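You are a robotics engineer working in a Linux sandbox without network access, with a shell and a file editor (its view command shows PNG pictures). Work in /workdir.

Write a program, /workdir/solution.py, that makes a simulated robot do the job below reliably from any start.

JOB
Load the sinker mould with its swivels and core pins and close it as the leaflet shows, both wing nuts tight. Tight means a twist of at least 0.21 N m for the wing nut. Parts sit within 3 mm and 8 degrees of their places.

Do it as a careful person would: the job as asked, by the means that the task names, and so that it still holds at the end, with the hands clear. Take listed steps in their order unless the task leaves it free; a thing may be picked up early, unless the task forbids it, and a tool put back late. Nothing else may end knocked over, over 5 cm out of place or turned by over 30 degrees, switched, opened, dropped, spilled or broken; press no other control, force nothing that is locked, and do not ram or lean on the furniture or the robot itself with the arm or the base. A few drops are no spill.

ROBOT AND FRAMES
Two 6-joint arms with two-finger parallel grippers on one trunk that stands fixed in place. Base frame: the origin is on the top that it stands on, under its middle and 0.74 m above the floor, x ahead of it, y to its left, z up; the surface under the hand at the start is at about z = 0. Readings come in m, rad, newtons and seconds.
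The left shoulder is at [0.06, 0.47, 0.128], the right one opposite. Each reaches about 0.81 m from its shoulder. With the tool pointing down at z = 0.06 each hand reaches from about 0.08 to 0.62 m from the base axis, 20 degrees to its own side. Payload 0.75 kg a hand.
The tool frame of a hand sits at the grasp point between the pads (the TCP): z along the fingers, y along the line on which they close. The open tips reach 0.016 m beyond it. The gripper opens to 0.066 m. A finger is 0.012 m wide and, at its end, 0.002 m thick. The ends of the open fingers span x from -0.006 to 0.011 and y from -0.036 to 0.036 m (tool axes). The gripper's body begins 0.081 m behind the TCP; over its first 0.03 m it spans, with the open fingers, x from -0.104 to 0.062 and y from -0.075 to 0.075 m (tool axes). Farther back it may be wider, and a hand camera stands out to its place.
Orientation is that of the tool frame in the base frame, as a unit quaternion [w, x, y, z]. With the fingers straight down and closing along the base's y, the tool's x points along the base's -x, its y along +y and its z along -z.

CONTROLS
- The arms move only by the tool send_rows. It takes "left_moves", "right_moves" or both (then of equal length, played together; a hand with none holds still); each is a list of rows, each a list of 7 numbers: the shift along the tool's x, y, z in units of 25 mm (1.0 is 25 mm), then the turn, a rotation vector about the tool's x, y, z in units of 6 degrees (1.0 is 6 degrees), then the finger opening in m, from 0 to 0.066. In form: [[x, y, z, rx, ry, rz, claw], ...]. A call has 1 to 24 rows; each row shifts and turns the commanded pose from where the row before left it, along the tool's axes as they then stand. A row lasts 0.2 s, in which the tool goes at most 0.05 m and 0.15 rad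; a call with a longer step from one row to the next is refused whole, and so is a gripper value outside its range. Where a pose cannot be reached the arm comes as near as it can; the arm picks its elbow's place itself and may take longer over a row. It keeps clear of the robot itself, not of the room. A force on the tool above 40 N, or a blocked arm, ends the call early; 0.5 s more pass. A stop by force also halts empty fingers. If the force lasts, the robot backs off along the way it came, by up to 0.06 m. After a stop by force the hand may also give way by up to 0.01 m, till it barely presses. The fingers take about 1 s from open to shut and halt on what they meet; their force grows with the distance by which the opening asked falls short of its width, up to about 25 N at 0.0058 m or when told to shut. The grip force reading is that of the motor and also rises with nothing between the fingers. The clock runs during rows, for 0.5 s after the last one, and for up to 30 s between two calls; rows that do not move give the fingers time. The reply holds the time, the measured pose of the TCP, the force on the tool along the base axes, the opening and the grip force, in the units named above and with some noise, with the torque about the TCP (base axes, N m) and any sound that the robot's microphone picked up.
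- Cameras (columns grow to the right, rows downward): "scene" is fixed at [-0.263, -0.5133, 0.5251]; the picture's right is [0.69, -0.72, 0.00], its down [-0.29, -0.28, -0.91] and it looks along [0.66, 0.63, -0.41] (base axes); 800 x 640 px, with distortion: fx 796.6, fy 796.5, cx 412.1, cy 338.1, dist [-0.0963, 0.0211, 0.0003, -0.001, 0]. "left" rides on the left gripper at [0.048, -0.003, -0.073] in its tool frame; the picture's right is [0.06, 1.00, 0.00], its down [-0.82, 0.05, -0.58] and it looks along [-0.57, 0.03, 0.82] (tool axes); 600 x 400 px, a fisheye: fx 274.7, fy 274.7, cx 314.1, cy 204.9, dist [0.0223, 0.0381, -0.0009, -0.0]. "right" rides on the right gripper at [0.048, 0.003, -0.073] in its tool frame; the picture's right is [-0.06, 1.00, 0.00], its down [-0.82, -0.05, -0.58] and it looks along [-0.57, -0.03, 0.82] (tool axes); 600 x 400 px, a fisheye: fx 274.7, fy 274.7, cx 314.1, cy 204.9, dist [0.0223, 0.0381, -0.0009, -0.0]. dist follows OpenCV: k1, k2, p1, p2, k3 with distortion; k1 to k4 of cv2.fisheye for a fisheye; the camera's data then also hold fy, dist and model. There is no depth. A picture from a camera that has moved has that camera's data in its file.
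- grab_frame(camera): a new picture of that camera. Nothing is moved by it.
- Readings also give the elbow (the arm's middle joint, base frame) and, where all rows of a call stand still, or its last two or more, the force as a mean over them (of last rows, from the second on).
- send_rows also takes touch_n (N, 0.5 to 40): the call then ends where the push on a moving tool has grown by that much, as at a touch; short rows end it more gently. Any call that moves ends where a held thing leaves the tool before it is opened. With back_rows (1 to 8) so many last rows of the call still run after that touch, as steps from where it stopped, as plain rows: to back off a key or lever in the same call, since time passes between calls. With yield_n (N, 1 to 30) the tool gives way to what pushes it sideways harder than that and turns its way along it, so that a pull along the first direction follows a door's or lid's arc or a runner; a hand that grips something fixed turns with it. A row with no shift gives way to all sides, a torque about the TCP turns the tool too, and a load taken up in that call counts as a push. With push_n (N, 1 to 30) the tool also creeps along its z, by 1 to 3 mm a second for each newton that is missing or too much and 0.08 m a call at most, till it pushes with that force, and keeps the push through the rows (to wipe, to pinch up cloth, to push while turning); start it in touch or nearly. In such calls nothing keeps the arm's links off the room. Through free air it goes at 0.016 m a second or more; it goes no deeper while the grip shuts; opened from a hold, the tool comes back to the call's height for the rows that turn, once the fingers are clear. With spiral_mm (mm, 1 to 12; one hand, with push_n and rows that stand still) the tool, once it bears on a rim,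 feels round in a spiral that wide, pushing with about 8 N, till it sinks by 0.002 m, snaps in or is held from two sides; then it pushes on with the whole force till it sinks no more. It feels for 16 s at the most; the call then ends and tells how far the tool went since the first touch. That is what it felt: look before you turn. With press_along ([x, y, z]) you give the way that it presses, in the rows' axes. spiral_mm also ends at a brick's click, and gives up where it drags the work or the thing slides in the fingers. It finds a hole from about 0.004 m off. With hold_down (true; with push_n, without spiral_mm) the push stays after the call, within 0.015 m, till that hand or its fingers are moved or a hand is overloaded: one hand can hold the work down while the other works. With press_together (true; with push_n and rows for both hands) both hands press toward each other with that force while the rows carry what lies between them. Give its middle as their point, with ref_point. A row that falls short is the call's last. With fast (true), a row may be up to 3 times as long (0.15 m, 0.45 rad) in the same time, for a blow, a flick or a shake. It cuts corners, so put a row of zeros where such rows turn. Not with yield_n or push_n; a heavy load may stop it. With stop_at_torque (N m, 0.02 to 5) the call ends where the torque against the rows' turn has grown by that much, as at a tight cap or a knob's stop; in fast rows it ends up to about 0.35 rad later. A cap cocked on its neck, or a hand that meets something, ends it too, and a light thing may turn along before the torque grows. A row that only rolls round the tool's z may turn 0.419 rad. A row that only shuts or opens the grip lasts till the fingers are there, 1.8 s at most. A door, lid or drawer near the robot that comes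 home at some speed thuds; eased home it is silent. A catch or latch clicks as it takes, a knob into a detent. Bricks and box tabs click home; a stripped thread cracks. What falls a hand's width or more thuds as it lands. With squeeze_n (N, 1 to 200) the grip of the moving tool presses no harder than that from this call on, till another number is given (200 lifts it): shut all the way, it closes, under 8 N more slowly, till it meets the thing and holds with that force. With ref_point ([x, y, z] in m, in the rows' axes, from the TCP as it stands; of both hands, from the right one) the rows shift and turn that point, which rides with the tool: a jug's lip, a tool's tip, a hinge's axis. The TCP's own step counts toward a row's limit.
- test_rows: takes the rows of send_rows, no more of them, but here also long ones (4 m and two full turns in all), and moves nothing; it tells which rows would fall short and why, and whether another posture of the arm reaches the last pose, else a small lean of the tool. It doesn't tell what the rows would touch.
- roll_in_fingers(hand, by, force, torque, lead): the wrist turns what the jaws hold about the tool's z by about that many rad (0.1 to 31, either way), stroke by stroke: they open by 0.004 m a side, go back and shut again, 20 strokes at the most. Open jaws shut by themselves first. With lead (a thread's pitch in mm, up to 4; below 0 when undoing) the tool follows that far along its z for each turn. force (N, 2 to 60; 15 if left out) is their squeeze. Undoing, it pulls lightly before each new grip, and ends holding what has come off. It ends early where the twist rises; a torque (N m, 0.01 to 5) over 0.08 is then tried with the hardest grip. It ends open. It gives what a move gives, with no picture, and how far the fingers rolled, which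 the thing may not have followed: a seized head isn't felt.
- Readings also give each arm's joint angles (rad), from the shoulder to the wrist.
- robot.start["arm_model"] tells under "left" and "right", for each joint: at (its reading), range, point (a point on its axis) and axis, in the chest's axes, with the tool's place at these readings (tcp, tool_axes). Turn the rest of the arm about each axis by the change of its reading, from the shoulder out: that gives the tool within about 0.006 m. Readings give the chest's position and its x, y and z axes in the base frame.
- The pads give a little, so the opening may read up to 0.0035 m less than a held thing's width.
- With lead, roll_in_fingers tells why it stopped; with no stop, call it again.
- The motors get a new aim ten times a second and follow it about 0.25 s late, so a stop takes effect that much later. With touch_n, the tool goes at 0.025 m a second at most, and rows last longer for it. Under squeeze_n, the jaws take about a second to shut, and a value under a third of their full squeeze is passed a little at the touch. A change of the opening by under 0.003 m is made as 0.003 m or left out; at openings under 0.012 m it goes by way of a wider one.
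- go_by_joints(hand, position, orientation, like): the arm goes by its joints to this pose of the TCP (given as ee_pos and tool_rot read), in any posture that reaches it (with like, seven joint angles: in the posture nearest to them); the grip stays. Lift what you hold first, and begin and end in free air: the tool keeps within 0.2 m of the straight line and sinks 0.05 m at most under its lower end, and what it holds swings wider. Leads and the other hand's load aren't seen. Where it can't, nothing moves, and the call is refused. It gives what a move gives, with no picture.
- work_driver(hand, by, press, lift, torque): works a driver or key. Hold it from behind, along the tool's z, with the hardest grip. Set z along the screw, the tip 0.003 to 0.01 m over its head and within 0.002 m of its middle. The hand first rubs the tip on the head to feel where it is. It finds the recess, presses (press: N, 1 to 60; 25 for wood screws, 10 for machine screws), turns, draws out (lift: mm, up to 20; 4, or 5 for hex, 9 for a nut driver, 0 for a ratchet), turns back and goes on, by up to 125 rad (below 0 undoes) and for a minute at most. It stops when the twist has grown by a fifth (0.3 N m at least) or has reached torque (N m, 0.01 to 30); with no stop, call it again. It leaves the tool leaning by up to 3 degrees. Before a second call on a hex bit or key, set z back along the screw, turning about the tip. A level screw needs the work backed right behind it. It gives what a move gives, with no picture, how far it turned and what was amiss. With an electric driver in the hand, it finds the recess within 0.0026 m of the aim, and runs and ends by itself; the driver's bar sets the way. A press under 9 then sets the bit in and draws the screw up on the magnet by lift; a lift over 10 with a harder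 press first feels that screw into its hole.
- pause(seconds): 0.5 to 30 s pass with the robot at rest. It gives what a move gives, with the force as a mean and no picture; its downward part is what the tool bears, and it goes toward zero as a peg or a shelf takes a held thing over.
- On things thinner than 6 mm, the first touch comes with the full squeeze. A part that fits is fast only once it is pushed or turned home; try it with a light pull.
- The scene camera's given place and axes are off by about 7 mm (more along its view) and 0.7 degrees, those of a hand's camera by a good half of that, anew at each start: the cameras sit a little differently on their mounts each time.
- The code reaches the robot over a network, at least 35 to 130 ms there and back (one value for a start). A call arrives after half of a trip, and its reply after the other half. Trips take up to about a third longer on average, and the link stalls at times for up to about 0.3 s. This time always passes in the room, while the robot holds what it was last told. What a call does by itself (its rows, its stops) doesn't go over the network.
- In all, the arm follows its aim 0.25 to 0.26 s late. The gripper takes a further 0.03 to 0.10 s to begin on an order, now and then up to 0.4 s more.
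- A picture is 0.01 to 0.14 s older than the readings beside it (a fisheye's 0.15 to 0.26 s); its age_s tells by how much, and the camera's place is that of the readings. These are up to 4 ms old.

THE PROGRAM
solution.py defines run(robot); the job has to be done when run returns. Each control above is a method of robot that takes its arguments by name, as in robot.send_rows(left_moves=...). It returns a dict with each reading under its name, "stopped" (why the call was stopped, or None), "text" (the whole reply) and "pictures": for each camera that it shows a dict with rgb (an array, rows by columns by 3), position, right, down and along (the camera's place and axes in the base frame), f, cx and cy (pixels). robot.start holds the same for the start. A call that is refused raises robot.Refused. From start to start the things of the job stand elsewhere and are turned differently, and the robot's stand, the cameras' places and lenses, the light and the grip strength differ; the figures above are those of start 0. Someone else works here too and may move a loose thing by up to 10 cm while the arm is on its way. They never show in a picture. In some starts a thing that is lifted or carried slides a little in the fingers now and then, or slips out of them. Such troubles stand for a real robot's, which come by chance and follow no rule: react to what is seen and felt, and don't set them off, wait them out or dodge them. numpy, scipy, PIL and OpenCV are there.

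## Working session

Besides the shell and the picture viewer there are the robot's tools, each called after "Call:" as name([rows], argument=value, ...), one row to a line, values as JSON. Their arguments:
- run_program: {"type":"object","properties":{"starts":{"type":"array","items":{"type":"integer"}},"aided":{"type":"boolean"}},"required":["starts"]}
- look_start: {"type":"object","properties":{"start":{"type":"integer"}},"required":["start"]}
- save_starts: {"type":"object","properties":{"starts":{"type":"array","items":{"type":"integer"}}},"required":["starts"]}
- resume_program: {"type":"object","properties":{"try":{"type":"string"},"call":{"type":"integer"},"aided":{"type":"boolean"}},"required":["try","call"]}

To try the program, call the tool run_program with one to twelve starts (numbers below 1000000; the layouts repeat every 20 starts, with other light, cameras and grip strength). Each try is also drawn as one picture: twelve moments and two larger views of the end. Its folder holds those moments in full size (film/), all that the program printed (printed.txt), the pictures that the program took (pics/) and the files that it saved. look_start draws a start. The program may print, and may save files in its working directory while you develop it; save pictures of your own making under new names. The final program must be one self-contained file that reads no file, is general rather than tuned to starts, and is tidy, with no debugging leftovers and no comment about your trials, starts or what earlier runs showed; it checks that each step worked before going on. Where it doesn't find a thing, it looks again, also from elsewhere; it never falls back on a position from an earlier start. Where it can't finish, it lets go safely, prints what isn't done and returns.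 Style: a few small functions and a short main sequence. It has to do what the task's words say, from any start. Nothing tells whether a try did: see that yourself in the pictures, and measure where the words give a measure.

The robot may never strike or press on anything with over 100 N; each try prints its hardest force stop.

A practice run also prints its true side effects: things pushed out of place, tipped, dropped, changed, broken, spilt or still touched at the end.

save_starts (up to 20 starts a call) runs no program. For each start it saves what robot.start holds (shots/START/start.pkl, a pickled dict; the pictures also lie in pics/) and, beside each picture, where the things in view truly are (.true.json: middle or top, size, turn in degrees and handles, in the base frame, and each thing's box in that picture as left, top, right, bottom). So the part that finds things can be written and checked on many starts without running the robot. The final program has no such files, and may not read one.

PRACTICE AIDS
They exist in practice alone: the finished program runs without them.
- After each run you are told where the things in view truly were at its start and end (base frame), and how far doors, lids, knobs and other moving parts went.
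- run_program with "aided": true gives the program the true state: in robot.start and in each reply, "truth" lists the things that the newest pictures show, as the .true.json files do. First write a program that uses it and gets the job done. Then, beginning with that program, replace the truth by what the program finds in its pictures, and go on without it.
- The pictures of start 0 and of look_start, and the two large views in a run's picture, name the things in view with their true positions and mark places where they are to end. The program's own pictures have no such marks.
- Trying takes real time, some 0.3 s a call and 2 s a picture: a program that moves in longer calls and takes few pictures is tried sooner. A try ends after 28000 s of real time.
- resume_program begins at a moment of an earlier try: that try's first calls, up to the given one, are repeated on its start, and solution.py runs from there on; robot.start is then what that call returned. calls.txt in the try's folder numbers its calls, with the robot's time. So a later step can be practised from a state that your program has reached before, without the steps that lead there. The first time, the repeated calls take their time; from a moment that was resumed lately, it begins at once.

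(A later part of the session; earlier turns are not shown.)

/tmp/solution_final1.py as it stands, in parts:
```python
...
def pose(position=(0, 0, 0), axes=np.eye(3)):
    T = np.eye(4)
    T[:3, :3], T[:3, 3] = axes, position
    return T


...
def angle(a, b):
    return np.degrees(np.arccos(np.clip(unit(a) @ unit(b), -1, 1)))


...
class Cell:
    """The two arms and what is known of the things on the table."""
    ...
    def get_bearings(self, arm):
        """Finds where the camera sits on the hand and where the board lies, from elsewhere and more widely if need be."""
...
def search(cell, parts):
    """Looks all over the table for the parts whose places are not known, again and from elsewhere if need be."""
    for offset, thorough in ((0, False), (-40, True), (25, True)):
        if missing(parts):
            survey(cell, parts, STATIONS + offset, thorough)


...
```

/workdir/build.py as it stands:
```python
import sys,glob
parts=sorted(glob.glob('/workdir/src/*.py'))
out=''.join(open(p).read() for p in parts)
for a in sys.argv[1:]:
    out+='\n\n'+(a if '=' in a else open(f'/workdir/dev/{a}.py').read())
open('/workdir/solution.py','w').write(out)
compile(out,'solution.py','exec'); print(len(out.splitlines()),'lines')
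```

```bash
cd /workdir; cat dev/dbg.py | head -120; cat dev/t3.py; cat dev/full.py; grep -n "def runviews" -A28 dev/tools.py; grep -n "NUT *=" -B22 -A12 src/25_kinds.py
```

```text
import resource,pickle,time,os,sys,traceback
np.set_printoptions(precision=2,suppress=True,linewidth=200)
_LIMIT=[1500]; _LOG=open('log.txt','w'); _N=[0]; _DRAW=[True]; _IMS={}; _T0=time.time()
def LOG(*a):
    print('%4d'%_N[0],*a,file=_LOG,flush=True)
def P6(T):
    v=untwist(T); return '[%.2f %.2f %.2f | %.1f %.1f %.1f]'%(*v[:3],*np.degrees(v[3:]))
class Counted:
    def __init__(s,r): s.r=r; s.start=r.start; s.Refused=r.Refused
    def __getattr__(s,n):
        def f(**k):
            _N[0]+=1
            if _N[0]>_LIMIT[0]: raise SystemError('call limit')
            out=getattr(s.r,n)(**k)
            if out.get('stopped'): LOG('STOPPED',n,out['stopped'][:300].replace('\n',' '))
            t=out.get('text','')
            if 'sound' in t or 'hear' in t: LOG('SOUND',[l for l in t.split('\n') if 'sound' in l or 'hear' in l])
            if 'truth' in out: s.truth=out['truth']
            return out
        return f
def _wrap(owner,name,after):
    f=getattr(owner,name) if not isinstance(owner,dict) else owner[name]
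    def g(*a,**k):
        r=f(*a,**k); after(r,*a,**k); return r
    if isinstance(owner,dict): owner[name]=g
    else: setattr(owner,name,g)
def _draw(pic,things,others,color):
    key=pic.n=pic.number
    if key not in _IMS:
        _IMS[key]=cv2.resize((255*(pic.rgb[...,::-1]/255.)**0.8).astype(np.uint8),None,fx=2,fy=2,interpolation=cv2.INTER_CUBIC)
        while len(_IMS)>4: _IMS.pop(next(iter(_IMS)))
    im=_IMS[key]
    P,_=visible_edges(pic,things,others,pic.frame)
    if len(P):
        for u in (pic.project(P)+0.5)*2-0.5: cv2.circle(im,(int(u[0]*16),int(u[1]*16)),10,color,-1,cv2.LINE_AA,4)
    cv2.imwrite('o%04d.jpg'%pic.n,im,[1,88])
def _look(pic,cell,arm,*a,**k):
    LOG('look',arm.side,'%.2f'%pic.share,'tip',apply(arm.tool,PAD).round(1),'corr',apply(arm.tool,PAD)-_BEFORE[0],'open %.1f'%arm.opening)
    _draw(pic,cell.things(),pic.fingers+([(arm.part.kind.shape,arm.tool@arm.held)] if arm.part else []),(0,255,0))
    pickle.dump(dict(camera=pic.camera,tool=arm.tool,opening=arm.opening,side=arm.side,mount=arm.gauge.mount,reading=arm.reading,held=arm.held if arm.part else None,
        part=cell.parts.index(arm.part) if arm.part else None,poses=[p.pose for p in cell.parts]),open('v%04d.pkl'%_N[0],'wb'))
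_wrap(Cell,'look',_look)
_BEFORE=[0]
_wrap(Arm,'picture',lambda r,arm:(_BEFORE.__setitem__(0,apply(arm.tool,PAD)),setattr(r,'number',_N[0])))
def _refit(r,shape,T,pictures,frame,*a,**k):
    if not _DRAW[0]: return
    LOG('  refit','%.2f'%r[1],'d',P6(inv(frame)@r[0]@inv(T)@frame),'at',r[0][:3,3],'tilt %.1f %.1f'%(angle(r[0][:3,2],Z),90-angle(r[0][:3,0],Z)))
    _draw(pictures[-1],[(shape,r[0])],pictures[-1].fingers,(255,0,255))
_wrap(globals(),'refit',_refit)
_ag=agreement
def agreement(*a):
    d=_DRAW[0]; _DRAW[0]=False; r=_ag(*a); _DRAW[0]=d; LOG('  agree %.2f'%r); return r
_hs=has_slid
def has_slid(arm,pictures):
    _DRAW[0]=False; r=_hs(arm,pictures); _DRAW[0]=True
    if r: LOG('SLID?',len(pictures))
    return r
_wrap(globals(),'scan',lambda r,shape,T,pictures,frame,*a,**k:_DRAW[0] and difference(r,T)>(0.1,0.1) and LOG('  scan',P6(inv(frame)@r@inv(T)@frame)))
def _miss(tag):
    def f(r,arm,tool,*a,**k):
        p=a[0] if tag=='sink' else PAD; LOG('   ',tag,'z %.1f'%apply(tool,p)[2],'miss',apply(arm.tool,p)-apply(tool,p),'rot',np.degrees(untwist(arm.tool@inv(tool))[3:]).round(1),'push %.1f'%arm.push,r if r is not None else '')
    return f
_wrap(Arm,'glide',_miss('glide')); _wrap(Arm,'sink',_miss('sink'))
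_wrap(Arm,'grip',lambda r,arm,*a,**k:LOG('    grip',a,'-> %.1f'%arm.opening,'force',arm.reply[arm.side+'_grasp_force']))
_wrap(Cell,'get_bearings',lambda r,c,arm:LOG('bearings',arm.side,P6(arm.gauge.stand@inv(arm.shoulder)),P6(inv(MOUNTS[arm.side])@arm.gauge.mount)))
_wrap(Route,'first_grasp',lambda r,route,*a:LOG('=== plan',route.kind.name,r[0].side,'w %.0f'%r[3],'tilt %.0f'%angle((r[1]@r[2])[:3,2],-Z),'q',r[0].joints_for(r[1]@r[2]).round(1)))
_wrap(Route,'destination',lambda r,route,arm,*a:LOG('  = dest',r[0][:3,3],r[2],'part tilt %.0f'%angle(r[0][:3,2],Z),'tilt %.0f'%angle((r[0]@inv(arm.held))[:3,2],-Z),'q',arm.joints_for(r[0]@inv(arm.held)).round(1)))
_wrap(globals(),'lower',lambda r,cell,arm,goal,entry:LOG('  PECK',arm.part.kind.name,'entry',entry,'%.1f%s'%(-arm.miss(goal@inv(arm.held),foot(arm,goal))[2],'' if r else '!')))
_wrap(Arm,'wiggle',lambda r,arm,p:LOG('WIGGLE'))
_wrap(globals(),'has_entered',lambda r,cell,arm,goal:LOG('entered' if r else 'TILTED'))
_wrap(globals(),'stroke',lambda r,arm,idle,*a:LOG('  TIGHT' if r else '  stroke','q %.2f twist %.2f idle %.2f'%(arm.reading[5],arm.twist,idle),'open %.1f'%arm.opening,apply(arm.tool,HUB)))
_wrap(Arm,'roll',lambda r,arm,*a,**k:LOG('    creep q %.2f %.2f'%(arm.reading[5],arm.twist),'aim %.2f open %.1f'%(arm.aim[5],arm.opening),apply(arm.tool,HUB)))
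_wrap(globals(),'stance',lambda r,cell,part:LOG('=== plan screw',r[0].side,'tilt %.0f'%angle(r[1][:3,2],-Z),'q',r[0].joints_for(r[1]).round(1)))
_wrap(globals(),'fit',lambda r,cell,part:save_state(cell,cell.parts.index(part)))
_wrap(globals(),'search',lambda r,cell,*a:save_state(cell,'found'))
_wrap(globals(),'is_seated',lambda r,part:np.linalg.norm(part.pose[:3,3]-part.goal[:3,3])<30 and LOG('SEATED' if r else 'NOTSEATED',part.kind.name,part.pose[:3,3]-part.goal[:3,3],'%.1f deg'%part.kind.mismatch(part.pose,part.goal)[1]))
_rec=recognise
def recognise(cell,kind,place,pictures,terrain,att):
    _DRAW[0]=False; r=_rec(cell,kind,place,pictures,terrain,att); _DRAW[0]=True
    LOG(' recog',kind.name,place.round(),len(pictures),len(att),'%.2f'%r[0],r[1][:3,3].round(1),'tilt %.0f'%angle(r[1][:3,2],Z))
    if r[0]>0.5 and pictures: _draw(pictures[-1],[(kind.shape,r[1])],pictures[-1].fingers,(255,0,255))
    return r
_TROUBLES=[3]
def _tinit(s,*a):
    Exception.__init__(s,*a); LOG('TROUBLE',*a); _TROUBLES[0]-=1
    if _TROUBLES[0]<0: raise SystemError('trouble limit')
Trouble.__init__=_tinit
def save_state(cell,tag=''):
    def arm(a): return dict(gauge=a.gauge.__dict__,aim=a.aim,asked=a.asked,held=a.held,span=a.span,part=cell.parts.index(a.part) if a.part else None,reading=a.reading,opening=a.opening,shoulder=a.shoulder,side=a.side)
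    pickle.dump(dict(arms=[arm(a) for a in cell.arms],active=cell.arms.index(cell.active),parts=[(p.pose,p.fitted,p.last_seen) for p in cell.parts]),open('s%04d.pkl'%_N[0],'wb')); LOG('STATE',tag)
def load_state(robot,f):
    d=pickle.load(open(f,'rb')); _N[0]=int(f[-8:-4]); old=robot.start
    robot.start=pickle.load(open('/workdir/shots/1/start.pkl','rb')); cell=Cell(robot); robot.start=old
    for p,(T,ok,l) in zip(cell.parts,d['parts']): p.pose,p.fitted,p.last_seen=T,ok,l
    for a,s in zip(cell.arms,d['arms']):
        a.gauge.__dict__.update(s.pop('gauge')); a.__dict__.update(s); a.reply=old; a.part=None if s['part'] is None else cell.parts[s['part']]
    cell.active=cell.arms[d['active']]; return cell
def guarded(f):
    def run(robot):
        try: f(Counted(robot))
        except Exception:
            LOG(traceback.format_exc()); print(traceback.format_exc()[-300:])
        print('calls',_N[0],'time %d'%(time.time()-_T0),'cpu %d'%time.process_time(),'MB %d'%(resource.getrusage(0).ru_maxrss/1024))
    return run
def tighten(cell,part): LOG('NUTDONE')
@guarded
def run(robot):
    _LIMIT[0]=650; _TROUBLES[0]=6
    cell=Cell(robot)
    for a in cell.arms: cell.get_bearings(a)
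    search(cell,cell.parts[10:])
    LOG('LEAFLET',[T[:3,3] for T in cell.leaflet])
    for i in (12,13): fit(cell,cell.parts[i])
_LIMIT[0]=2200; _TROUBLES[0]=10
run=guarded(run)
52:def runviews(g,d,lo=0,hi=10**9):
53-    V=[]; N=[int(f[-8:-4]) for f in sorted(glob.glob(d+'/v*.pkl'))]
54-    P=sorted([f for f in glob.glob(d+'/pics/*.png') if '/000_' not in f],key=lambda f:int(f.split('/')[-1].split('_')[0]))
55-    F=dict(zip(N[::-1],P[::-1]))
56-    for f in sorted(glob.glob(d+'/v*.pkl')):
57-        n=int(f[-8:-4])
58-        if not lo<=n<=hi: continue
59-        v=pickle.load(open(f,'rb')); v['n']=n; v['file']=F[n]; V.append(v)
60-    return V
61-def picture(g,v):
62-    p=g['Picture'](shot(v['file'])); p.camera=v['camera']; p.tool=v['tool']; p.fingers=g['fingers_at'](v['tool'],v['opening']); p.screen(p.fingers); return p
96-                STUD_TOP - THREAD_TOP, (0, 0, 7), (2.5, 12), lean=35, setdowns=setdowns,
97-                propped=[turn(X, 62) @ turn(Z, roll) for roll in (-15, 0, 15)], bite=-0.5)
98-
99-
100-DOWEL = Kind("dowel", make_dowel(),
101-             [Grip(8.0, pinches((0, 0, 8.5), Y, 4.5, range(-40, 41, 5), sides=(1,))
102-                   + pinches((0, 0, 7.5), Y, 0.7, (45, 50, 55, 60)))],
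103-             products(turns(Z, 24), turns(X, 2)), [shift(z=13.3), shift(z=4) @ turn(Y, 90)], 13.6)
104-SWIVEL = Kind("swivel", make_swivel(), [Grip(9.5, pinches((0, 0, 0), Y, 4, range(-30, 31, 10), range(-50, 51, 10)))],
105-              products(turns(Z, 2), turns(X, 2)), [shift(z=4.7) @ turn(X, a) for a in (0, -25, 25, -50, 50)], 2.5,
106-              play=(1.8, 3.5), setdowns=[(shift(z=4.7 + drop), shift(z=4.7)) for drop in (0, 3, 6)], keeps_ends=True)
107-PIN = Kind("core pin", make_pin(), [Grip(12.0, pinches((2, 0, 0), Y, 4, (-30, -15, 0, 15, 30)))], turns(X, 36),
108-           [shift(z=5.9), shift(z=6.5) @ turn(Y, 4.2)], 2.5, play=(1.8, 3.5))
109-UPPER = Kind("upper half", make_upper(), [Grip(58.0, pinches((8, 0, 10), X, 4, range(-24, 25, 6)))],
110-             [STAY], [STAY], STUD_TOP - PARTING, (8, 0, 14), (2, 2.5), weight=4.3, repeats=(-56, -28, 28, 56))
111-PLATE = Kind("sprue plate", make_plate(),
112-             [Grip(26.0, [G for y in (9, 12, 15, 20) for side in SIDES for pitch in range(-40, 41, 10)
113-                          for G in pinches((0, y * side, 4.5 + abs(pitch) / 20), X, 3.2, [pitch])])],
114-             turns(Z, 2), [STAY], STUD_TOP - PLATE_SEAT, (0, 14, 8), (2.2, 4), weight=1.5, repeats=(-56, -28, 28, 56),
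115-             keeps_ends=True)
116-COLLAR = Kind("collar", make_collar(), [Grip(15.6, pinches((0, 0, 0.8), Y, 3.5, range(0, 51, 10)))],
117-              products(turns(Z, 24), turns(X, 2)), [shift(z=4.5), shift(z=7.7) @ turn(Y, 90)], STUD_TOP - COLLAR_SEAT)
118:NUT = make_nut_kind()
119-
120-
121-def make_parts():
122-    """The parts in the leaflet's order, at their places on the board, each with its goal."""
123-    studs = [(STUD_X, END_Y * side) for side in SIDES]
124-    return ([Part(DOWEL, shift(85, 310 + 20 * side, 34.5), shift(DOWEL_X, END_Y * side, 37.7)) for side in (-1, 1)]
125-            + [Part(SWIVEL, shift(-85, y, 30.3), shift(11.7, goal, 36.5)) for y, goal in zip(RESTS, CAVITIES[::-1])]
126-            + [Part(PIN, shift(-98.3, -y, 31) @ turn(Y, -1.3), shift(9.0, -goal, 36.6))
127-               for y, goal in zip(RESTS, CAVITIES[::-1])]
128-            + [Part(UPPER, shift(2, 255, 26), shift(STUD_X, 0, PARTING)),
129-               Part(PLATE, shift(95, -255, 26), shift(STUD_X, 0, PLATE_SEAT))]
130-            + [Part(COLLAR, None, shift(*stud, COLLAR_SEAT + 4.5)) for stud in studs]
```

```bash
cd /workdir; cat src/60_cell.py; cat src/30_vision.py
```

```text
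# ---------------------------------------------------------------------- cell

SLAB, FITTINGS, LOWER = Shape().box((-150, 150), (-380, 380), (0, BOARD_TOP)), make_fittings(), make_lower()
LEAFLET, CLUTTER, MAST = make_leaflet(), make_clutter(), Shape().lathe((0, 0, 0), Z, [(0, 55), (500, 55)])


class Cell:
    """The two arms and what is known of the things on the table."""

    def __init__(self, robot):
        self.arms = [Arm(robot, side) for side in ("left", "right")]
        self.parts = make_parts()
        self.leaflet = [shift(y=-90), shift(y=90)]      # where it may stand
        self.extent = 440                               # how far to each side the table is taken to be free
        self.active = None

    def things(self, without=None):
        """The (shape, pose) pairs of all that stands on the board."""
        carried = [arm.part for arm in self.arms] + [without]
        return [(SLAB, STAY), (FITTINGS, STAY), (LOWER, STAY)] + [
            (part.kind.shape, part.pose) for part in self.parts if part.pose is not None and part not in carried]

    @property
    def obstacles(self):
        return [(LEAFLET, T) for T in self.leaflet] + [(MAST, self.arms[0].gauge.stand @ inv(self.arms[0].shoulder))]

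    def ground(self, without=None):
        """What a part can lie on."""
        return Terrain(self.things(without))

    def terrain(self, without=None):
        """What the hands keep clear of."""
        return Terrain(self.things(without) + self.obstacles + [(CLUTTER, T @ shift(y=self.extent)) for T in turns(Z, 2)])

    def look(self, arm):
        """A picture from the hand's camera, placed in the board's frame."""
        picture = arm.picture()
        picture.camera, picture.fingers = arm.gauge.mount, fingers_at(np.eye(4), arm.opening)
        picture.screen(picture.fingers + ([(arm.part.kind.shape, arm.held)] if arm.part else []))
        arm.views = arm.views[-2:] + [copy(picture)] if arm.part else []
        picture.share = arm.gauge.update(picture, arm.reading, self.things())
        picture.fingers = fingers_at(arm.tool, arm.opening)
        return picture

    def inspect(self, place, distance, count=1, facing=X):
        """Pictures of a place, taken with the fingertips so far from it, each from another side."""
        terrain, turned = self.terrain(), products(turns(Z, 12), [turn(Y, -a) for a in (0, 15, 30)])
        centred = pose(place) @ np.array(turned) @ DOWN @ shift(0, 0, -distance - TIP_Z)
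        tools = np.array([centred @ shift(y=y) for y in ((0,) if count == 1 else (-25, 25))])
        costs = [strain(arm, tools, OPEN, terrain, 0).sum(0) + 0.5 * (arm is not self.active)
                 + 0.2 * (1 + centred[:, :3, 0] @ facing) for arm in self.arms]
        a, k = np.unravel_index(np.argmin(costs), np.shape(costs))
        arm, pictures = self.arms[a], []
        for tool in tools[:, k] if np.isfinite(costs[a][k]) else []:
            self.use(arm)
            self.travel(arm, tool, OPEN)
            pictures.append(self.look(arm))
        return pictures

    def find_board(self, arm, picture, mount, width):
        """The share of edges and the gauge that suit a picture best, for a board that lies ahead within some width."""
        picture.camera, fits = mount, []
        picture.screen(fingers_at(np.eye(4), arm.opening))
        steps = np.arange(-width, width + 1)
        for x, y, heading in product(360 + 40 * steps, range(-180, 181, 60), range(-10 * width, 10 * width + 1, 5)):
            gauge = Gauge(turn(Z, heading) @ shift(-x, y) @ arm.shoulder, mount)
            gauge.covariance[1, 1] = 30 ** 2
            fits.append((gauge.update(picture, arm.reading, self.things(), 0), gauge))
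        return max(fits, key=lambda fit: fit[0])

    def get_bearings(self, arm):
        """Finds where the camera sits on the hand and where the board lies, from elsewhere and more widely if need be."""
        arm.take_over()
        for width, step in enumerate(((-40, 0, 20), (70, 0, 0), (-30, 0, -50), (0, 0, 30))):
            pictures, openings = [], []
            for opening in (14, 36, OPEN):
                arm.grip(opening)
                arm.send([arm.aim] * 2)
                pictures.append(arm.picture())
                openings.append(arm.opening)
            share, gauge = self.find_board(arm, pictures[-1], find_mount(arm.side, pictures, openings), width)
            if share > 0.55:
                arm.gauge = gauge
                return
            arm.glide(shift(*step) @ arm.tool, 0.4)
        raise Failure("the board is not to be seen")

    def park(self, arm):
        self.travel(arm, arm.gauge.stand @ shift(340, 0, 90) @ DOWN)

    def use(self, arm):
        """Gets the other arm out of this one's way."""
        if self.active is not arm:
            self.park(self.arms[arm is self.arms[0]])
            self.active = arm

    def travel(self, arm, tool, opening=None):
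        """Takes the hand to tool, over whatever is in the way, and sets the fingers as it goes."""
        arm.asked = arm.asked if opening is None else opening
        terrain, (local, _) = self.terrain(), hand_points(max(arm.opening, arm.asked))
        if arm.part:
            local = np.vstack([local, apply(arm.held, arm.part.kind.shape.skin)])
        end, ways = np.clip(arm.joints_for(tool), *LIMITS.T), []
        for level in (0, 70, 85, 100, 115, 135, 160, 200):
            raised = [shift(z=max(level - T[2, 3], 0)) @ T for T in (arm.tool, tool)]
            corners = [np.clip(arm.joints_for(T), *LIMITS.T) for T in raised] + [end]
            for corner, q in zip(corners, (arm.joints, end)):
                corner[5] = q[5] if abs(corner[5] - q[5]) > 2 else corner[5]
            poses = arm.gauge.stand @ forward(np.linspace(corners[0], corners[1], 60))
            points = local @ poses[:, :3, :3].transpose(0, 2, 1) + poses[:, None, :3, 3]
            ways.append((terrain.crowding(points, 6).max(), level, corners))
            if ways[-1][0] == 0:
                break
        arm.swing(min(ways, key=lambda way: way[:2])[2], 0.6 if arm.part else 0.9)


# -------------------------------------------------------------------- vision

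CHANNELS = np.array([[0.33, 0.9, -0.6], [0.34, 0, 1.2], [0.33, -0.9, -0.6]], np.float32)


class Picture:
    """One camera picture with its lens, prepared for finding edges."""

    def __init__(self, shot):
        self.rgb = np.asarray(shot["rgb"], np.uint8)
        self.size = np.array(self.rgb.shape[1::-1])
        self.focal = np.array([shot["f"], shot.get("fy", shot["f"])])
        self.centre = np.array([shot["cx"], shot["cy"]]) - 0.5
        self.dist = np.asarray(shot.get("dist", np.zeros(5)), float)
        self.fisheye = shot.get("model") == "fisheye"
        axes = Rotation.from_matrix(np.c_[shot["right"], shot["down"], shot["along"]]).as_matrix()
        self.told = pose(1000 * np.asarray(shot["position"]), axes)
        self.camera = self.told
        self.screens = []
        column, row = np.meshgrid(*map(np.arange, self.size))
        off_axis = np.hypot((column - self.centre[0]) / self.focal[0], (row - self.centre[1]) / self.focal[1])
        self.frame = np.pad((off_axis < 1.08)[6:-6, 6:-6], 6).astype(np.uint8)
        self.clear = self.frame
        self.light = cv2.GaussianBlur(self.rgb.mean(2, dtype=np.float32), (0, 0), 3) + 12

    def to_pixels(self, points):
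        """Pixels of points that are given in the camera's own frame."""
        if self.fisheye:
            r = np.hypot(points[..., 0], points[..., 1]) + 1e-9
            a = np.arctan2(r, points[..., 2])
            scale = a * np.polyval(np.r_[self.dist[3::-1], 1], a * a) / r
        else:
            depth = np.maximum(points[..., 2], 1e-3)
            r2 = np.minimum((points[..., 0] ** 2 + points[..., 1] ** 2) / depth ** 2, 2)
            scale = (1 + r2 * (self.dist[0] + r2 * self.dist[1])) / depth
        return points[..., :2] * scale[..., None] * self.focal + self.centre

    def project(self, points):
        return self.to_pixels(apply(inv(self.camera), points))

    def rays(self, pixels):
        """Directions, in the frame that the camera is placed in, of the rays through pixels."""
        lens = np.array([[self.focal[0], 0, self.centre[0]], [0, self.focal[1], self.centre[1]], [0, 0, 1]])
        flat = np.asarray(pixels, float).reshape(-1, 1, 2)
        flat = (cv2.fisheye.undistortPoints(flat, lens, self.dist[:4]) if self.fisheye
                else cv2.undistortPoints(flat, lens, self.dist))[:, 0]
        return unit(np.c_[flat, np.ones(len(flat))]) @ self.camera[:3, :3].T

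    def cover(self, things, grown=3):
        """The pixels that the (shape, pose) pairs in things take up."""
        mask = np.zeros_like(self.frame)
        for shape, T in things:
            for skin in shape.skins:
                local = apply(inv(self.camera) @ T, skin)
                local = local[local[:, 2] > 0.15 * np.hypot(local[:, 0], local[:, 1])]
                if len(local) > 2:
                    cv2.fillConvexPoly(mask, cv2.convexHull(self.to_pixels(local).round().astype(np.int32)), 1)
        return cv2.dilate(mask, np.ones((2 * grown + 1,) * 2, np.uint8))

    def screen(self, things):
        """Notes what rides with the camera and blocks its view."""
        self.screens = [(shape, inv(self.camera) @ T) for shape, T in things]
        self.clear = self.frame & ~self.cover(things)

    @lru_cache(maxsize=8)
    def gradient(self, blur):
        """Gradients along columns and rows of the brightness and of two colour channels."""
        mixed = cv2.GaussianBlur(self.rgb.astype(np.float32) @ CHANNELS, (0, 0), blur)
        mixed[..., 1:] = cv2.GaussianBlur(mixed[..., 1:], (0, 0), 0.6)
        return [cv2.Sobel(mixed, -1, *d, scale=np.hypot(blur, 1) / 8) for d in ((1, 0), (0, 1))]

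    def contrast(self, pixels, normals, blur, lit_at=None):
        """How clearly an edge with these normals runs through these pixels, from 0 to 1."""
        gx, gy = (sample(g, pixels) for g in self.gradient(blur))
        nx, ny = normals[..., :1], normals[..., 1:]
        over = np.linalg.norm(gx * nx + gy * ny, axis=-1)
        along = np.linalg.norm(gy * nx - gx * ny, axis=-1)
        light = sample(self.light, pixels if lit_at is None else lit_at)
        strength = np.maximum((over - 0.7 * along) / light - 0.008, 0)
        return strength / (strength + 0.05)


def sample(image, pixels):
    if pixels.size == 0:
        return np.zeros(pixels.shape[:-1] + image.shape[2:], image.dtype)
    spots = pixels.reshape(-1, pixels.shape[-2], 2).astype(np.float32)
    values = cv2.remap(image, spots, None, cv2.INTER_LINEAR, borderMode=cv2.BORDER_REPLICATE)
    return values.reshape(pixels.shape[:-1] + image.shape[2:])


def visible_edges(picture, things, others=(), mask=None):
    """Edge points and tangents of the (shape, pose) pairs in things that show within mask, past the others."""
    eye, points, tangents = picture.camera[:3, 3], [], []
    for shape, T in things:
        p, t = shape.edges(apply(inv(T), eye))
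        points.append(apply(T, p))
        tangents.append(t @ T[:3, :3].T)
    points, tangents = np.vstack(points), np.vstack(tangents)
    pixels = picture.project(points)
    side_on = np.abs((unit(points - eye) * tangents).sum(1)) < 0.97
    keep = np.flatnonzero((sample(picture.clear if mask is None else mask, pixels) > 0) & side_on)
    for group, grown in ((others, 0.3), (things, -0.15)):
        for shape, T in group:
            keep = keep[~shape.hides(apply(inv(T), eye), apply(inv(T), points[keep]), grown)]
    heading = picture.project(points[keep] + 0.1 * tangents[keep]) - pixels[keep]
    cells = np.c_[pixels[keep] // 3, np.arctan2(heading[:, 1], heading[:, 0]) % np.pi // 0.8]
    keep = keep[np.unique(cells, axis=0, return_index=True)[1]]
    return points[keep], tangents[keep]


def image_edges(picture, points, tangents):
    """Pixels and unit normals of edge points that are given in the camera's frame."""
    pixels = picture.to_pixels(points)
    heading = unit(picture.to_pixels(points + 0.1 * tangents) - pixels)
    return pixels, heading[..., ::-1] * (-1, 1)


def edge_score(picture, points, tangents, motions, blur, mask):
    """Mean contrast under the edge points for each of several motions of them."""
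    scores = []
    for chunk in np.array_split(inv(picture.camera) @ np.asarray(motions), len(motions) // 200 + 1):
        turned = chunk[:, :3, :3].transpose(0, 2, 1)
        pixels, normals = image_edges(picture, points @ turned + chunk[:, None, :3, 3], tangents @ turned)
        scores.append((picture.contrast(pixels, normals, blur) * sample(mask, pixels)).mean(1))
    return np.concatenate(scores)


def edge_offsets(picture, pixels, normals, reach):
    """For each edge point the offset along its normal to the likeliest edge, and its contrast."""
    steps = np.arange(-np.ceil(reach) - 1, np.ceil(reach) + 1.1, 0.5)
    profile = picture.contrast(pixels[:, None] + steps[:, None] * normals[:, None], normals[:, None],
                               0.7 if reach < 4 else 1.2, pixels[:, None])
    before, here, after = profile[:, :-2], profile[:, 1:-1], profile[:, 2:]
    peaks = np.where((here >= before) & (here > after), here, 0)
    best = (peaks * np.exp(-(steps[1:-1] / reach) ** 2)).argmax(1)[:, None]
    wide = np.pad(profile, ((0, 0), (1, 1)), mode="edge")
    b, h, a = (np.take_along_axis(wide, best + k, 1)[:, 0] for k in (0, 2, 4))
    fine = np.clip((b - a) / np.minimum(2 * (b - 2 * h + a), -1e-6), -0.5, 0.5)
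    return steps[best[:, 0] + 1] + fine, np.take_along_axis(peaks, best, 1)[:, 0]


def edge_equations(picture, points, tangents, frame, reach):
    """Normal equations for the twist, taken in frame, that lays the points on the picture's edges.

    Also gives the share of the points that lie on an edge, in the direction where it is least.
    """
    if len(points) == 0:
        return np.zeros((6, 6)), np.zeros(6), 0.0
    to_camera = inv(picture.camera)
    local = apply(to_camera, points)
    pixels, normals = image_edges(picture, local, tangents @ to_camera[:3, :3].T)
    offsets, strength = edge_offsets(picture, pixels, normals, reach)
    weights = strength * np.clip(1 - (offsets / (1.2 * reach)) ** 2, 0, 1) ** 2 / max(1.0, reach / 1.5) ** 2
    axes = (to_camera @ frame)[:3, :3]
    slope = np.stack([((picture.to_pixels(local + 0.01 * a) - pixels) * normals).sum(1) / 0.01 for a in axes.T], 1)
    J = np.c_[slope, np.cross(apply(inv(frame), points), slope)]
    matched = normals[(strength > 0.2) & (np.abs(offsets) < 1.2)]
    shares = np.linalg.eigvals(np.linalg.solve(normals.T @ normals + np.eye(2), matched.T @ matched)).real
    return (J.T * weights) @ J, (J.T * weights) @ offsets, shares.min()


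def fit_edges(views, start, sigma, reaches=(6, 4, 3, 2, 1.5, 1.5), prior=None):
    """Refines the pose of a thing on its edges.

    views lists (picture, points, tangents) with the edges in the thing's frame; sigma gives how far
    (mm along and degrees about the thing's axes) it may be from prior. Returns the pose and the
    share of the points that lie on an edge.
    """
    T, prior = start, start if prior is None else prior
    stiffness = np.diag(1 / np.r_[sigma[:3], np.radians(sigma[3:])] ** 2)
    for reach in reaches:
        H, g, matched = stiffness.copy(), stiffness @ untwist(inv(T) @ prior), 0
        for picture, points, tangents in views:
            dH, dg, share = edge_equations(picture, apply(T, points), tangents @ T[:3, :3].T, T, reach)
            H, g, matched = H + dH, g + dg, matched + share * len(points)
        T = T @ twist(np.linalg.solve(H, g))
    return T, matched / max(1, sum(len(view[1]) for view in views))
```

```bash
cd /workdir; cat > dev/s1.py <<'EOF'
@guarded
def run(robot):
    _LIMIT[0]=400
    cell=Cell(robot)
    for a in cell.arms: cell.get_bearings(a)
    search(cell,cell.parts[10:])
    print([None if p.pose is None else (p.pose[:3,3].round().tolist(),round(angle(p.pose[:3,2],Z))) for p in cell.parts[12:]])
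EOF
python3 build.py dbg s1 && python3 dev/smoke.py | tail -3
```

```text
1996 lines
undefined: set()
unknown attrs: set()
unused: {'load_state'}
```

Call:
run_program(starts=[232,252,226,246,272,266])

```text
start 232: the program ran to its end; ended at 693 s after 181 calls; force stops 0; side effects: none; picture: runs/048_start232/film.png
truly, at the start (base frame, m): locating dowel middle [0.445, 0.34, 0.035], turned -90.0 degrees; locating dowel middle [0.445, 0.3, 0.035], turned -90.0 degrees; barrel swivel middle [0.275, 0.265, 0.03], turned -90.0 degrees; barrel swivel middle [0.275, 0.22, 0.03], turned -90.0 degrees; barrel swivel middle [0.275, 0.175, 0.03], turned -90.0 degrees; core pin middle [0.289, -0.155, 0.031], turned -90.0 degrees; core pin middle [0.289, -0.2, 0.031], turned -90.0 degrees; core pin middle [0.289, -0.245, 0.031], turned -90.0 degrees; upper mould half middle [0.37, 0.265, 0.047], turned -90.0 degrees; sprue plate middle [0.455, -0.245, 0.03], turned -90.0 degrees; spacer collar middle [0.352, -0.149, 0.023], turned -117.0 degrees; spacer collar middle [0.415, -0.147, 0.023], turned -13.0 degrees; wing nut middle [0.519, -0.323, 0.012], turned -27.0 degrees; wing nut middle [0.333, -0.334, 0.023], turned -76.0 degrees; lower mould half middle [0.393, 0.01, 0.049], turned -90.0 degrees; mould project board middle [0.36, 0.01, 0.017], turned -90.0 degrees
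truly, at the end (base frame, m): locating dowel middle [0.445, 0.34, 0.035], turned -90.0 degrees; locating dowel middle [0.445, 0.3, 0.035], turned -90.0 degrees; barrel swivel middle [0.275, 0.265, 0.03], turned -90.0 degrees; barrel swivel middle [0.275, 0.22, 0.03], turned -90.0 degrees; barrel swivel middle [0.275, 0.175, 0.03], turned -90.0 degrees; core pin middle [0.289, -0.155, 0.031], turned -90.0 degrees; core pin middle [0.289, -0.2, 0.031], turned -90.0 degrees; core pin middle [0.289, -0.245, 0.031], turned -90.0 degrees; upper mould half middle [0.37, 0.265, 0.047], turned -90.0 degrees; sprue plate middle [0.455, -0.245, 0.03], turned -90.0 degrees; spacer collar middle [0.352, -0.149, 0.023], turned -117.0 degrees; spacer collar middle [0.415, -0.147, 0.023], turned -13.0 degrees; wing nut middle [0.519, -0.323, 0.012], turned -27.0 degrees; wing nut middle [0.333, -0.334, 0.023], turned -76.0 degrees; blue fishing t-shirt middle [0.406, -0.511, 0.034], its own corners (two of the hem, then the upper outer ends) [[0.41, -0.428, 0.002], [0.428, -0.504, 0.001], [0.307, -0.525, 0.001], [0.478, -0.448, 0.003]], the middle of its top edge [0.353, -0.601, 0.002], 17% lying open; mould leaflet middle [0.636, -0.011, 0.133], turned -89.0 degrees
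[([157.0, -325.0, 10.0], 76), ([-20.0, -343.0, 28.0], 117)]
calls 181 time 1435 cpu 666 MB 298

start 252: the program ran to its end; ended at 447 s after 122 calls; force stops 0; side effects: none; picture: runs/048_start252/film.png
truly, at the start (base frame, m): locating dowel middle [0.445, 0.34, 0.035], turned -90.0 degrees; locating dowel middle [0.445, 0.3, 0.035], turned -90.0 degrees; barrel swivel middle [0.275, 0.265, 0.03], turned -90.0 degrees; barrel swivel middle [0.275, 0.22, 0.03], turned -90.0 degrees; barrel swivel middle [0.275, 0.175, 0.03], turned -90.0 degrees; core pin middle [0.289, -0.155, 0.031], turned -90.0 degrees; core pin middle [0.289, -0.2, 0.031], turned -90.0 degrees; core pin middle [0.289, -0.245, 0.031], turned -90.0 degrees; upper mould half middle [0.37, 0.265, 0.047], turned -90.0 degrees; sprue plate middle [0.455, -0.245, 0.03], turned -90.0 degrees; spacer collar middle [0.352, -0.149, 0.023], turned -117.0 degrees; spacer collar middle [0.415, -0.147, 0.023], turned -13.0 degrees; wing nut middle [0.519, -0.323, 0.012], turned -27.0 degrees; wing nut middle [0.333, -0.334, 0.023], turned -76.0 degrees; lower mould half middle [0.393, 0.01, 0.049], turned -90.0 degrees; mould project board middle [0.36, 0.01, 0.017], turned -90.0 degrees
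truly, at the end (base frame, m): locating dowel middle [0.445, 0.34, 0.035], turned -90.0 degrees; locating dowel middle [0.445, 0.3, 0.035], turned -90.0 degrees; barrel swivel middle [0.275, 0.265, 0.03], turned -90.0 degrees; barrel swivel middle [0.275, 0.22, 0.03], turned -90.0 degrees; barrel swivel middle [0.275, 0.175, 0.03], turned -90.0 degrees; core pin middle [0.289, -0.155, 0.031], turned -90.0 degrees; core pin middle [0.289, -0.2, 0.031], turned -90.0 degrees; core pin middle [0.289, -0.245, 0.031], turned -90.0 degrees; upper mould half middle [0.37, 0.265, 0.047], turned -90.0 degrees; sprue plate middle [0.455, -0.245, 0.03], turned -90.0 degrees; spacer collar middle [0.352, -0.149, 0.023], turned -117.0 degrees; spacer collar middle [0.415, -0.147, 0.023], turned -13.0 degrees; wing nut middle [0.519, -0.323, 0.012], turned -27.0 degrees; wing nut middle [0.333, -0.334, 0.023], turned -76.0 degrees; blue fishing t-shirt middle [0.402, -0.514, 0.032], its own corners (two of the hem, then the upper outer ends) [[0.41, -0.428, 0.002], [0.428, -0.504, 0.001], [0.307, -0.525, 0.001], [0.478, -0.448, 0.003]], the middle of its top edge [0.352, -0.601, 0.002], 18% lying open; mould leaflet middle [0.636, -0.011, 0.133], turned -89.0 degrees
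[([158.0, -325.0, 9.0], 67), ([-20.0, -343.0, 27.0], 117)]
calls 122 time 1089 cpu 391 MB 300

start 226: the program ran to its end; ended at 148 s after 63 calls; force stops 0; side effects: none; picture: runs/048_start226/film.png
truly, at the start (base frame, m): locating dowel middle [0.445, 0.34, 0.035], turned -90.0 degrees; locating dowel middle [0.445, 0.3, 0.035], turned -90.0 degrees; barrel swivel middle [0.275, 0.265, 0.03], turned -90.0 degrees; barrel swivel middle [0.275, 0.22, 0.03], turned -90.0 degrees; barrel swivel middle [0.275, 0.175, 0.03], turned -90.0 degrees; core pin middle [0.289, -0.155, 0.031], turned -90.0 degrees; core pin middle [0.289, -0.2, 0.031], turned -90.0 degrees; core pin middle [0.289, -0.245, 0.031], turned -90.0 degrees; upper mould half middle [0.37, 0.265, 0.047], turned -90.0 degrees; sprue plate middle [0.455, -0.245, 0.03], turned -90.0 degrees; spacer collar middle [0.316, 0.001, 0.023], turned 21.0 degrees; spacer collar middle [0.506, 0.036, 0.023], turned 89.0 degrees; wing nut middle [0.43, -0.394, 0.009], turned 49.0 degrees; wing nut middle [0.325, -0.296, 0.023], turned 148.0 degrees; lower mould half middle [0.393, 0.01, 0.049], turned -90.0 degrees; mould project board middle [0.36, 0.01, 0.017], turned -90.0 degrees
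truly, at the end (base frame, m): locating dowel middle [0.445, 0.34, 0.035], turned -90.0 degrees; locating dowel middle [0.445, 0.3, 0.035], turned -90.0 degrees; barrel swivel middle [0.275, 0.265, 0.03], turned -90.0 degrees; barrel swivel middle [0.275, 0.22, 0.03], turned -90.0 degrees; barrel swivel middle [0.275, 0.175, 0.03], turned -90.0 degrees; core pin middle [0.289, -0.155, 0.031], turned -90.0 degrees; core pin middle [0.289, -0.2, 0.031], turned -90.0 degrees; core pin middle [0.289, -0.245, 0.031], turned -90.0 degrees; upper mould half middle [0.37, 0.265, 0.047], turned -90.0 degrees; sprue plate middle [0.455, -0.245, 0.03], turned -90.0 degrees; spacer collar middle [0.316, 0.001, 0.023], turned 21.0 degrees; spacer collar middle [0.506, 0.036, 0.023], turned 89.0 degrees; wing nut middle [0.43, -0.394, 0.009], turned 49.0 degrees; wing nut middle [0.325, -0.296, 0.023], turned 148.0 degrees; blue fishing t-shirt middle [0.405, -0.509, 0.035], its own corners (two of the hem, then the upper outer ends) [[0.41, -0.428, 0.002], [0.428, -0.504, 0.001], [0.307, -0.525, 0.001], [0.478, -0.448, 0.003]], the middle of its top edge [0.352, -0.601, 0.002], 17% lying open; mould project board middle [0.36, 0.01, 0.017], turned -90.0 degrees
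[([-39.0, -312.0, 27.0], 120), ([70.0, -405.0, -0.0], 1)]
calls 63 time 355 cpu 69 MB 293

start 246: the program ran to its end; ended at 164 s after 67 calls; force stops 0; side effects: none; picture: runs/048_start246/film.png
truly, at the start (base frame, m): locating dowel middle [0.445, 0.34, 0.035], turned -90.0 degrees; locating dowel middle [0.445, 0.3, 0.035], turned -90.0 degrees; barrel swivel middle [0.275, 0.265, 0.03], turned -90.0 degrees; barrel swivel middle [0.275, 0.22, 0.03], turned -90.0 degrees; barrel swivel middle [0.275, 0.175, 0.03], turned -90.0 degrees; core pin middle [0.289, -0.155, 0.031], turned -90.0 degrees; core pin middle [0.289, -0.2, 0.031], turned -90.0 degrees; core pin middle [0.289, -0.245, 0.031], turned -90.0 degrees; upper mould half middle [0.37, 0.265, 0.047], turned -90.0 degrees; sprue plate middle [0.455, -0.245, 0.03], turned -90.0 degrees; spacer collar middle [0.316, 0.001, 0.023], turned 21.0 degrees; spacer collar middle [0.506, 0.036, 0.023], turned 89.0 degrees; wing nut middle [0.425, -0.385, 0.01], turned 44.0 degrees; wing nut middle [0.325, -0.296, 0.023], turned 148.0 degrees; lower mould half middle [0.393, 0.01, 0.049], turned -90.0 degrees; mould project board middle [0.36, 0.01, 0.017], turned -90.0 degrees
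truly, at the end (base frame, m): locating dowel middle [0.445, 0.34, 0.035], turned -90.0 degrees; locating dowel middle [0.445, 0.3, 0.035], turned -90.0 degrees; barrel swivel middle [0.275, 0.265, 0.03], turned -90.0 degrees; barrel swivel middle [0.275, 0.22, 0.03], turned -90.0 degrees; barrel swivel middle [0.275, 0.175, 0.03], turned -90.0 degrees; core pin middle [0.289, -0.155, 0.031], turned -90.0 degrees; core pin middle [0.289, -0.2, 0.031], turned -90.0 degrees; core pin middle [0.289, -0.245, 0.031], turned -90.0 degrees; upper mould half middle [0.37, 0.265, 0.047], turned -90.0 degrees; sprue plate middle [0.455, -0.245, 0.03], turned -90.0 degrees; spacer collar middle [0.316, 0.001, 0.023], turned 21.0 degrees; spacer collar middle [0.506, 0.036, 0.023], turned 89.0 degrees; wing nut middle [0.425, -0.385, 0.01], turned 44.0 degrees; wing nut middle [0.325, -0.296, 0.023], turned 148.0 degrees; blue fishing t-shirt middle [0.405, -0.509, 0.035], its own corners (two of the hem, then the upper outer ends) [[0.41, -0.428, 0.002], [0.428, -0.504, 0.001], [0.307, -0.525, 0.001], [0.478, -0.448, 0.003]], the middle of its top edge [0.353, -0.601, 0.002], 17% lying open; mould leaflet middle [0.636, -0.057, 0.133], turned -90.0 degrees
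[([69.0, -402.0, 6.0], 60), ([-39.0, -312.0, 27.0], 120)]
calls 67 time 355 cpu 78 MB 294

start 272: the program ran to its end; ended at 358 s after 105 calls; force stops 0; side effects: none; picture: runs/048_start272/film.png
truly, at the start (base frame, m): locating dowel middle [0.445, 0.34, 0.035], turned -90.0 degrees; locating dowel middle [0.445, 0.3, 0.035], turned -90.0 degrees; barrel swivel middle [0.275, 0.265, 0.03], turned -90.0 degrees; barrel swivel middle [0.275, 0.22, 0.03], turned -90.0 degrees; barrel swivel middle [0.275, 0.175, 0.03], turned -90.0 degrees; core pin middle [0.289, -0.155, 0.031], turned -90.0 degrees; core pin middle [0.289, -0.2, 0.031], turned -90.0 degrees; core pin middle [0.289, -0.245, 0.031], turned -90.0 degrees; upper mould half middle [0.37, 0.265, 0.047], turned -90.0 degrees; sprue plate middle [0.455, -0.245, 0.03], turned -90.0 degrees; spacer collar middle [0.352, -0.149, 0.023], turned -117.0 degrees; spacer collar middle [0.415, -0.147, 0.023], turned -13.0 degrees; wing nut middle [0.519, -0.323, 0.012], turned -27.0 degrees; wing nut middle [0.333, -0.334, 0.023], turned -76.0 degrees; lower mould half middle [0.393, 0.01, 0.049], turned -90.0 degrees; mould project board middle [0.36, 0.01, 0.017], turned -90.0 degrees
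truly, at the end (base frame, m): locating dowel middle [0.445, 0.34, 0.035], turned -90.0 degrees; locating dowel middle [0.445, 0.3, 0.035], turned -90.0 degrees; barrel swivel middle [0.275, 0.265, 0.03], turned -90.0 degrees; barrel swivel middle [0.275, 0.22, 0.03], turned -90.0 degrees; barrel swivel middle [0.275, 0.175, 0.03], turned -90.0 degrees; core pin middle [0.289, -0.155, 0.031], turned -90.0 degrees; core pin middle [0.289, -0.2, 0.031], turned -90.0 degrees; core pin middle [0.289, -0.245, 0.031], turned -90.0 degrees; upper mould half middle [0.37, 0.265, 0.047], turned -90.0 degrees; sprue plate middle [0.455, -0.245, 0.03], turned -90.0 degrees; spacer collar middle [0.352, -0.149, 0.023], turned -117.0 degrees; spacer collar middle [0.415, -0.147, 0.023], turned -13.0 degrees; wing nut middle [0.519, -0.323, 0.012], turned -27.0 degrees; wing nut middle [0.333, -0.334, 0.023], turned -76.0 degrees; blue fishing t-shirt middle [0.404, -0.51, 0.034], its own corners (two of the hem, then the upper outer ends) [[0.41, -0.428, 0.002], [0.428, -0.504, 0.001], [0.307, -0.525, 0.001], [0.478, -0.448, 0.003]], the middle of its top edge [0.353, -0.601, 0.002], 17% lying open; mould leaflet middle [0.636, -0.011, 0.133], turned -89.0 degrees
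[([158.0, -326.0, 10.0], 66), ([-20.0, -343.0, 27.0], 118)]
calls 105 time 951 cpu 363 MB 296

start 266: the program ran to its end; ended at 161 s after 67 calls; force stops 0; side effects: none; picture: runs/048_start266/film.png
truly, at the start (base frame, m): locating dowel middle [0.445, 0.34, 0.035], turned -90.0 degrees; locating dowel middle [0.445, 0.3, 0.035], turned -90.0 degrees; barrel swivel middle [0.275, 0.265, 0.03], turned -90.0 degrees; barrel swivel middle [0.275, 0.22, 0.03], turned -90.0 degrees; barrel swivel middle [0.275, 0.175, 0.03], turned -90.0 degrees; core pin middle [0.289, -0.155, 0.031], turned -90.0 degrees; core pin middle [0.289, -0.2, 0.031], turned -90.0 degrees; core pin middle [0.289, -0.245, 0.031], turned -90.0 degrees; upper mould half middle [0.37, 0.265, 0.047], turned -90.0 degrees; sprue plate middle [0.455, -0.245, 0.03], turned -90.0 degrees; spacer collar middle [0.316, 0.001, 0.023], turned 21.0 degrees; spacer collar middle [0.506, 0.036, 0.023], turned 89.0 degrees; wing nut middle [0.425, -0.385, 0.01], turned 44.0 degrees; wing nut middle [0.325, -0.296, 0.023], turned 148.0 degrees; lower mould half middle [0.393, 0.01, 0.049], turned -90.0 degrees; mould project board middle [0.36, 0.01, 0.017], turned -90.0 degrees
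truly, at the end (base frame, m): locating dowel middle [0.445, 0.34, 0.035], turned -90.0 degrees; locating dowel middle [0.445, 0.3, 0.035], turned -90.0 degrees; barrel swivel middle [0.275, 0.265, 0.03], turned -90.0 degrees; barrel swivel middle [0.275, 0.22, 0.03], turned -90.0 degrees; barrel swivel middle [0.275, 0.175, 0.03], turned -90.0 degrees; core pin middle [0.289, -0.155, 0.031], turned -90.0 degrees; core pin middle [0.289, -0.2, 0.031], turned -90.0 degrees; core pin middle [0.289, -0.245, 0.031], turned -90.0 degrees; upper mould half middle [0.37, 0.265, 0.047], turned -90.0 degrees; sprue plate middle [0.455, -0.245, 0.03], turned -90.0 degrees; spacer collar middle [0.316, 0.001, 0.023], turned 21.0 degrees; spacer collar middle [0.506, 0.036, 0.023], turned 89.0 degrees; wing nut middle [0.425, -0.385, 0.01], turned 44.0 degrees; wing nut middle [0.325, -0.296, 0.023], turned 148.0 degrees; blue fishing t-shirt middle [0.405, -0.509, 0.035], its own corners (two of the hem, then the upper outer ends) [[0.41, -0.428, 0.002], [0.428, -0.504, 0.001], [0.307, -0.525, 0.001], [0.478, -0.448, 0.003]], the middle of its top edge [0.353, -0.601, 0.002], 17% lying open; mould leaflet middle [0.636, -0.057, 0.133], turned -90.0 degrees
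[([69.0, -402.0, 5.0], 60), ([-39.0, -312.0, 27.0], 120)]
calls 67 time 373 cpu 77 MB 299
```

```bash
cd /workdir; cp /tmp/solution_final1.py solution.py; for d in runs/048_*; do echo $d; grep "recog wing" $d/log.txt | awk '{print}' | grep -E "\[ *1[3-7][0-9]\. +-?[0-9]+" | cut -c1-110 | tail -12; done
```

```text
runs/048_start226
  46  recog wing nut [149.  24.  24.] 2 156 0.35 [143.5  28.3  19.8] tilt 17
  50  recog wing nut [146.  26.  22.] 2 156 0.45 [147.1  23.2  22.7] tilt 61
runs/048_start232
  59  recog wing nut [ 161. -336.    5.] 2 156 0.40 [ 165.4 -322.3    7.1] tilt 60
  59  recog wing nut [ 145. -376.   24.] 2 156 0.12 [ 161.9 -362.3    6.8] tilt 59
  59  recog wing nut [145. 373.  24.] 2 156 0.21 [153.8 383.4   4.6] tilt 62
  93  recog wing nut [ 162. -334.    6.] 2 156 0.35 [ 162.6 -329.     7.7] tilt 64
  93  recog wing nut [ 144. -377.   23.] 2 156 0.05 [ 132.6 -381.5   31.1] tilt 125
 127  recog wing nut [ 162. -334.    6.] 2 1500 0.65 [ 157.7 -325.6    9.1] tilt 65
 160  recog wing nut [ 160. -336.    5.] 2 156 0.41 [ 156.1 -341.2    1.5] tilt 11
 160  recog wing nut [146. 374.  23.] 1 156 0.21 [146.3 382.4  18. ] tilt 62
 160  recog wing nut [ 146. -375.   23.] 2 156 0.06 [ 145.3 -371.8   22.5] tilt 53
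 177  recog wing nut [ 160. -336.    5.] 2 1500 0.65 [ 157.1 -324.5    9.4] tilt 76
runs/048_start246
  46  recog wing nut [149.  25.  23.] 2 156 0.47 [150.9  29.5  24.4] tilt 102
  50  recog wing nut [146.  26.  22.] 2 156 0.32 [155.9  19.4  19.8] tilt 55
runs/048_start252
  63  recog wing nut [ 161. -335.    5.] 2 156 0.42 [ 158.6 -330.     2.8] tilt 14
  67  recog wing nut [146. 374.  23.] 2 156 0.13 [153.3 380.8   4.6] tilt 68
  67  recog wing nut [ 145. -376.   24.] 2 156 0.16 [ 151.9 -363.6   -0.8] tilt 9
  97  recog wing nut [ 162. -334.    6.] 2 156 0.47 [ 162.2 -328.1    6.7] tilt 55
  97  recog wing nut [ 138. -376.   23.] 2 156 0.06 [ 145.5 -366.7   27. ] tilt 112
 118  recog wing nut [ 162. -334.    6.] 2 1500 0.58 [ 157.9 -325.5    9.3] tilt 67
runs/048_start266
  46  recog wing nut [150.  24.  23.] 2 156 0.37 [149.3  25.9  23. ] tilt 53
  50  recog wing nut [146.  26.  22.] 2 156 0.42 [146.8  27.6  24.3] tilt 114
runs/048_start272
  59  recog wing nut [ 160. -337.    6.] 2 156 0.36 [ 157.5 -328.7    0.6] tilt 16
  59  recog wing nut [146. 373.  24.] 2 156 0.31 [150.5 387.7   7.1] tilt 74
  59  recog wing nut [ 146. -376.   23.] 2 156 0.07 [ 140.1 -379.2   23. ] tilt 101
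  84  recog wing nut [ 163. -333.    5.] 2 156 0.48 [ 161.9 -328.3    7.2] tilt 53
  84  recog wing nut [ 144. -376.   24.] 2 156 0.16 [ 147.5 -379.     3.8] tilt 61
 101  recog wing nut [ 163. -333.    5.] 2 1500 0.60 [ 157.5 -325.7    9.7] tilt 66
```

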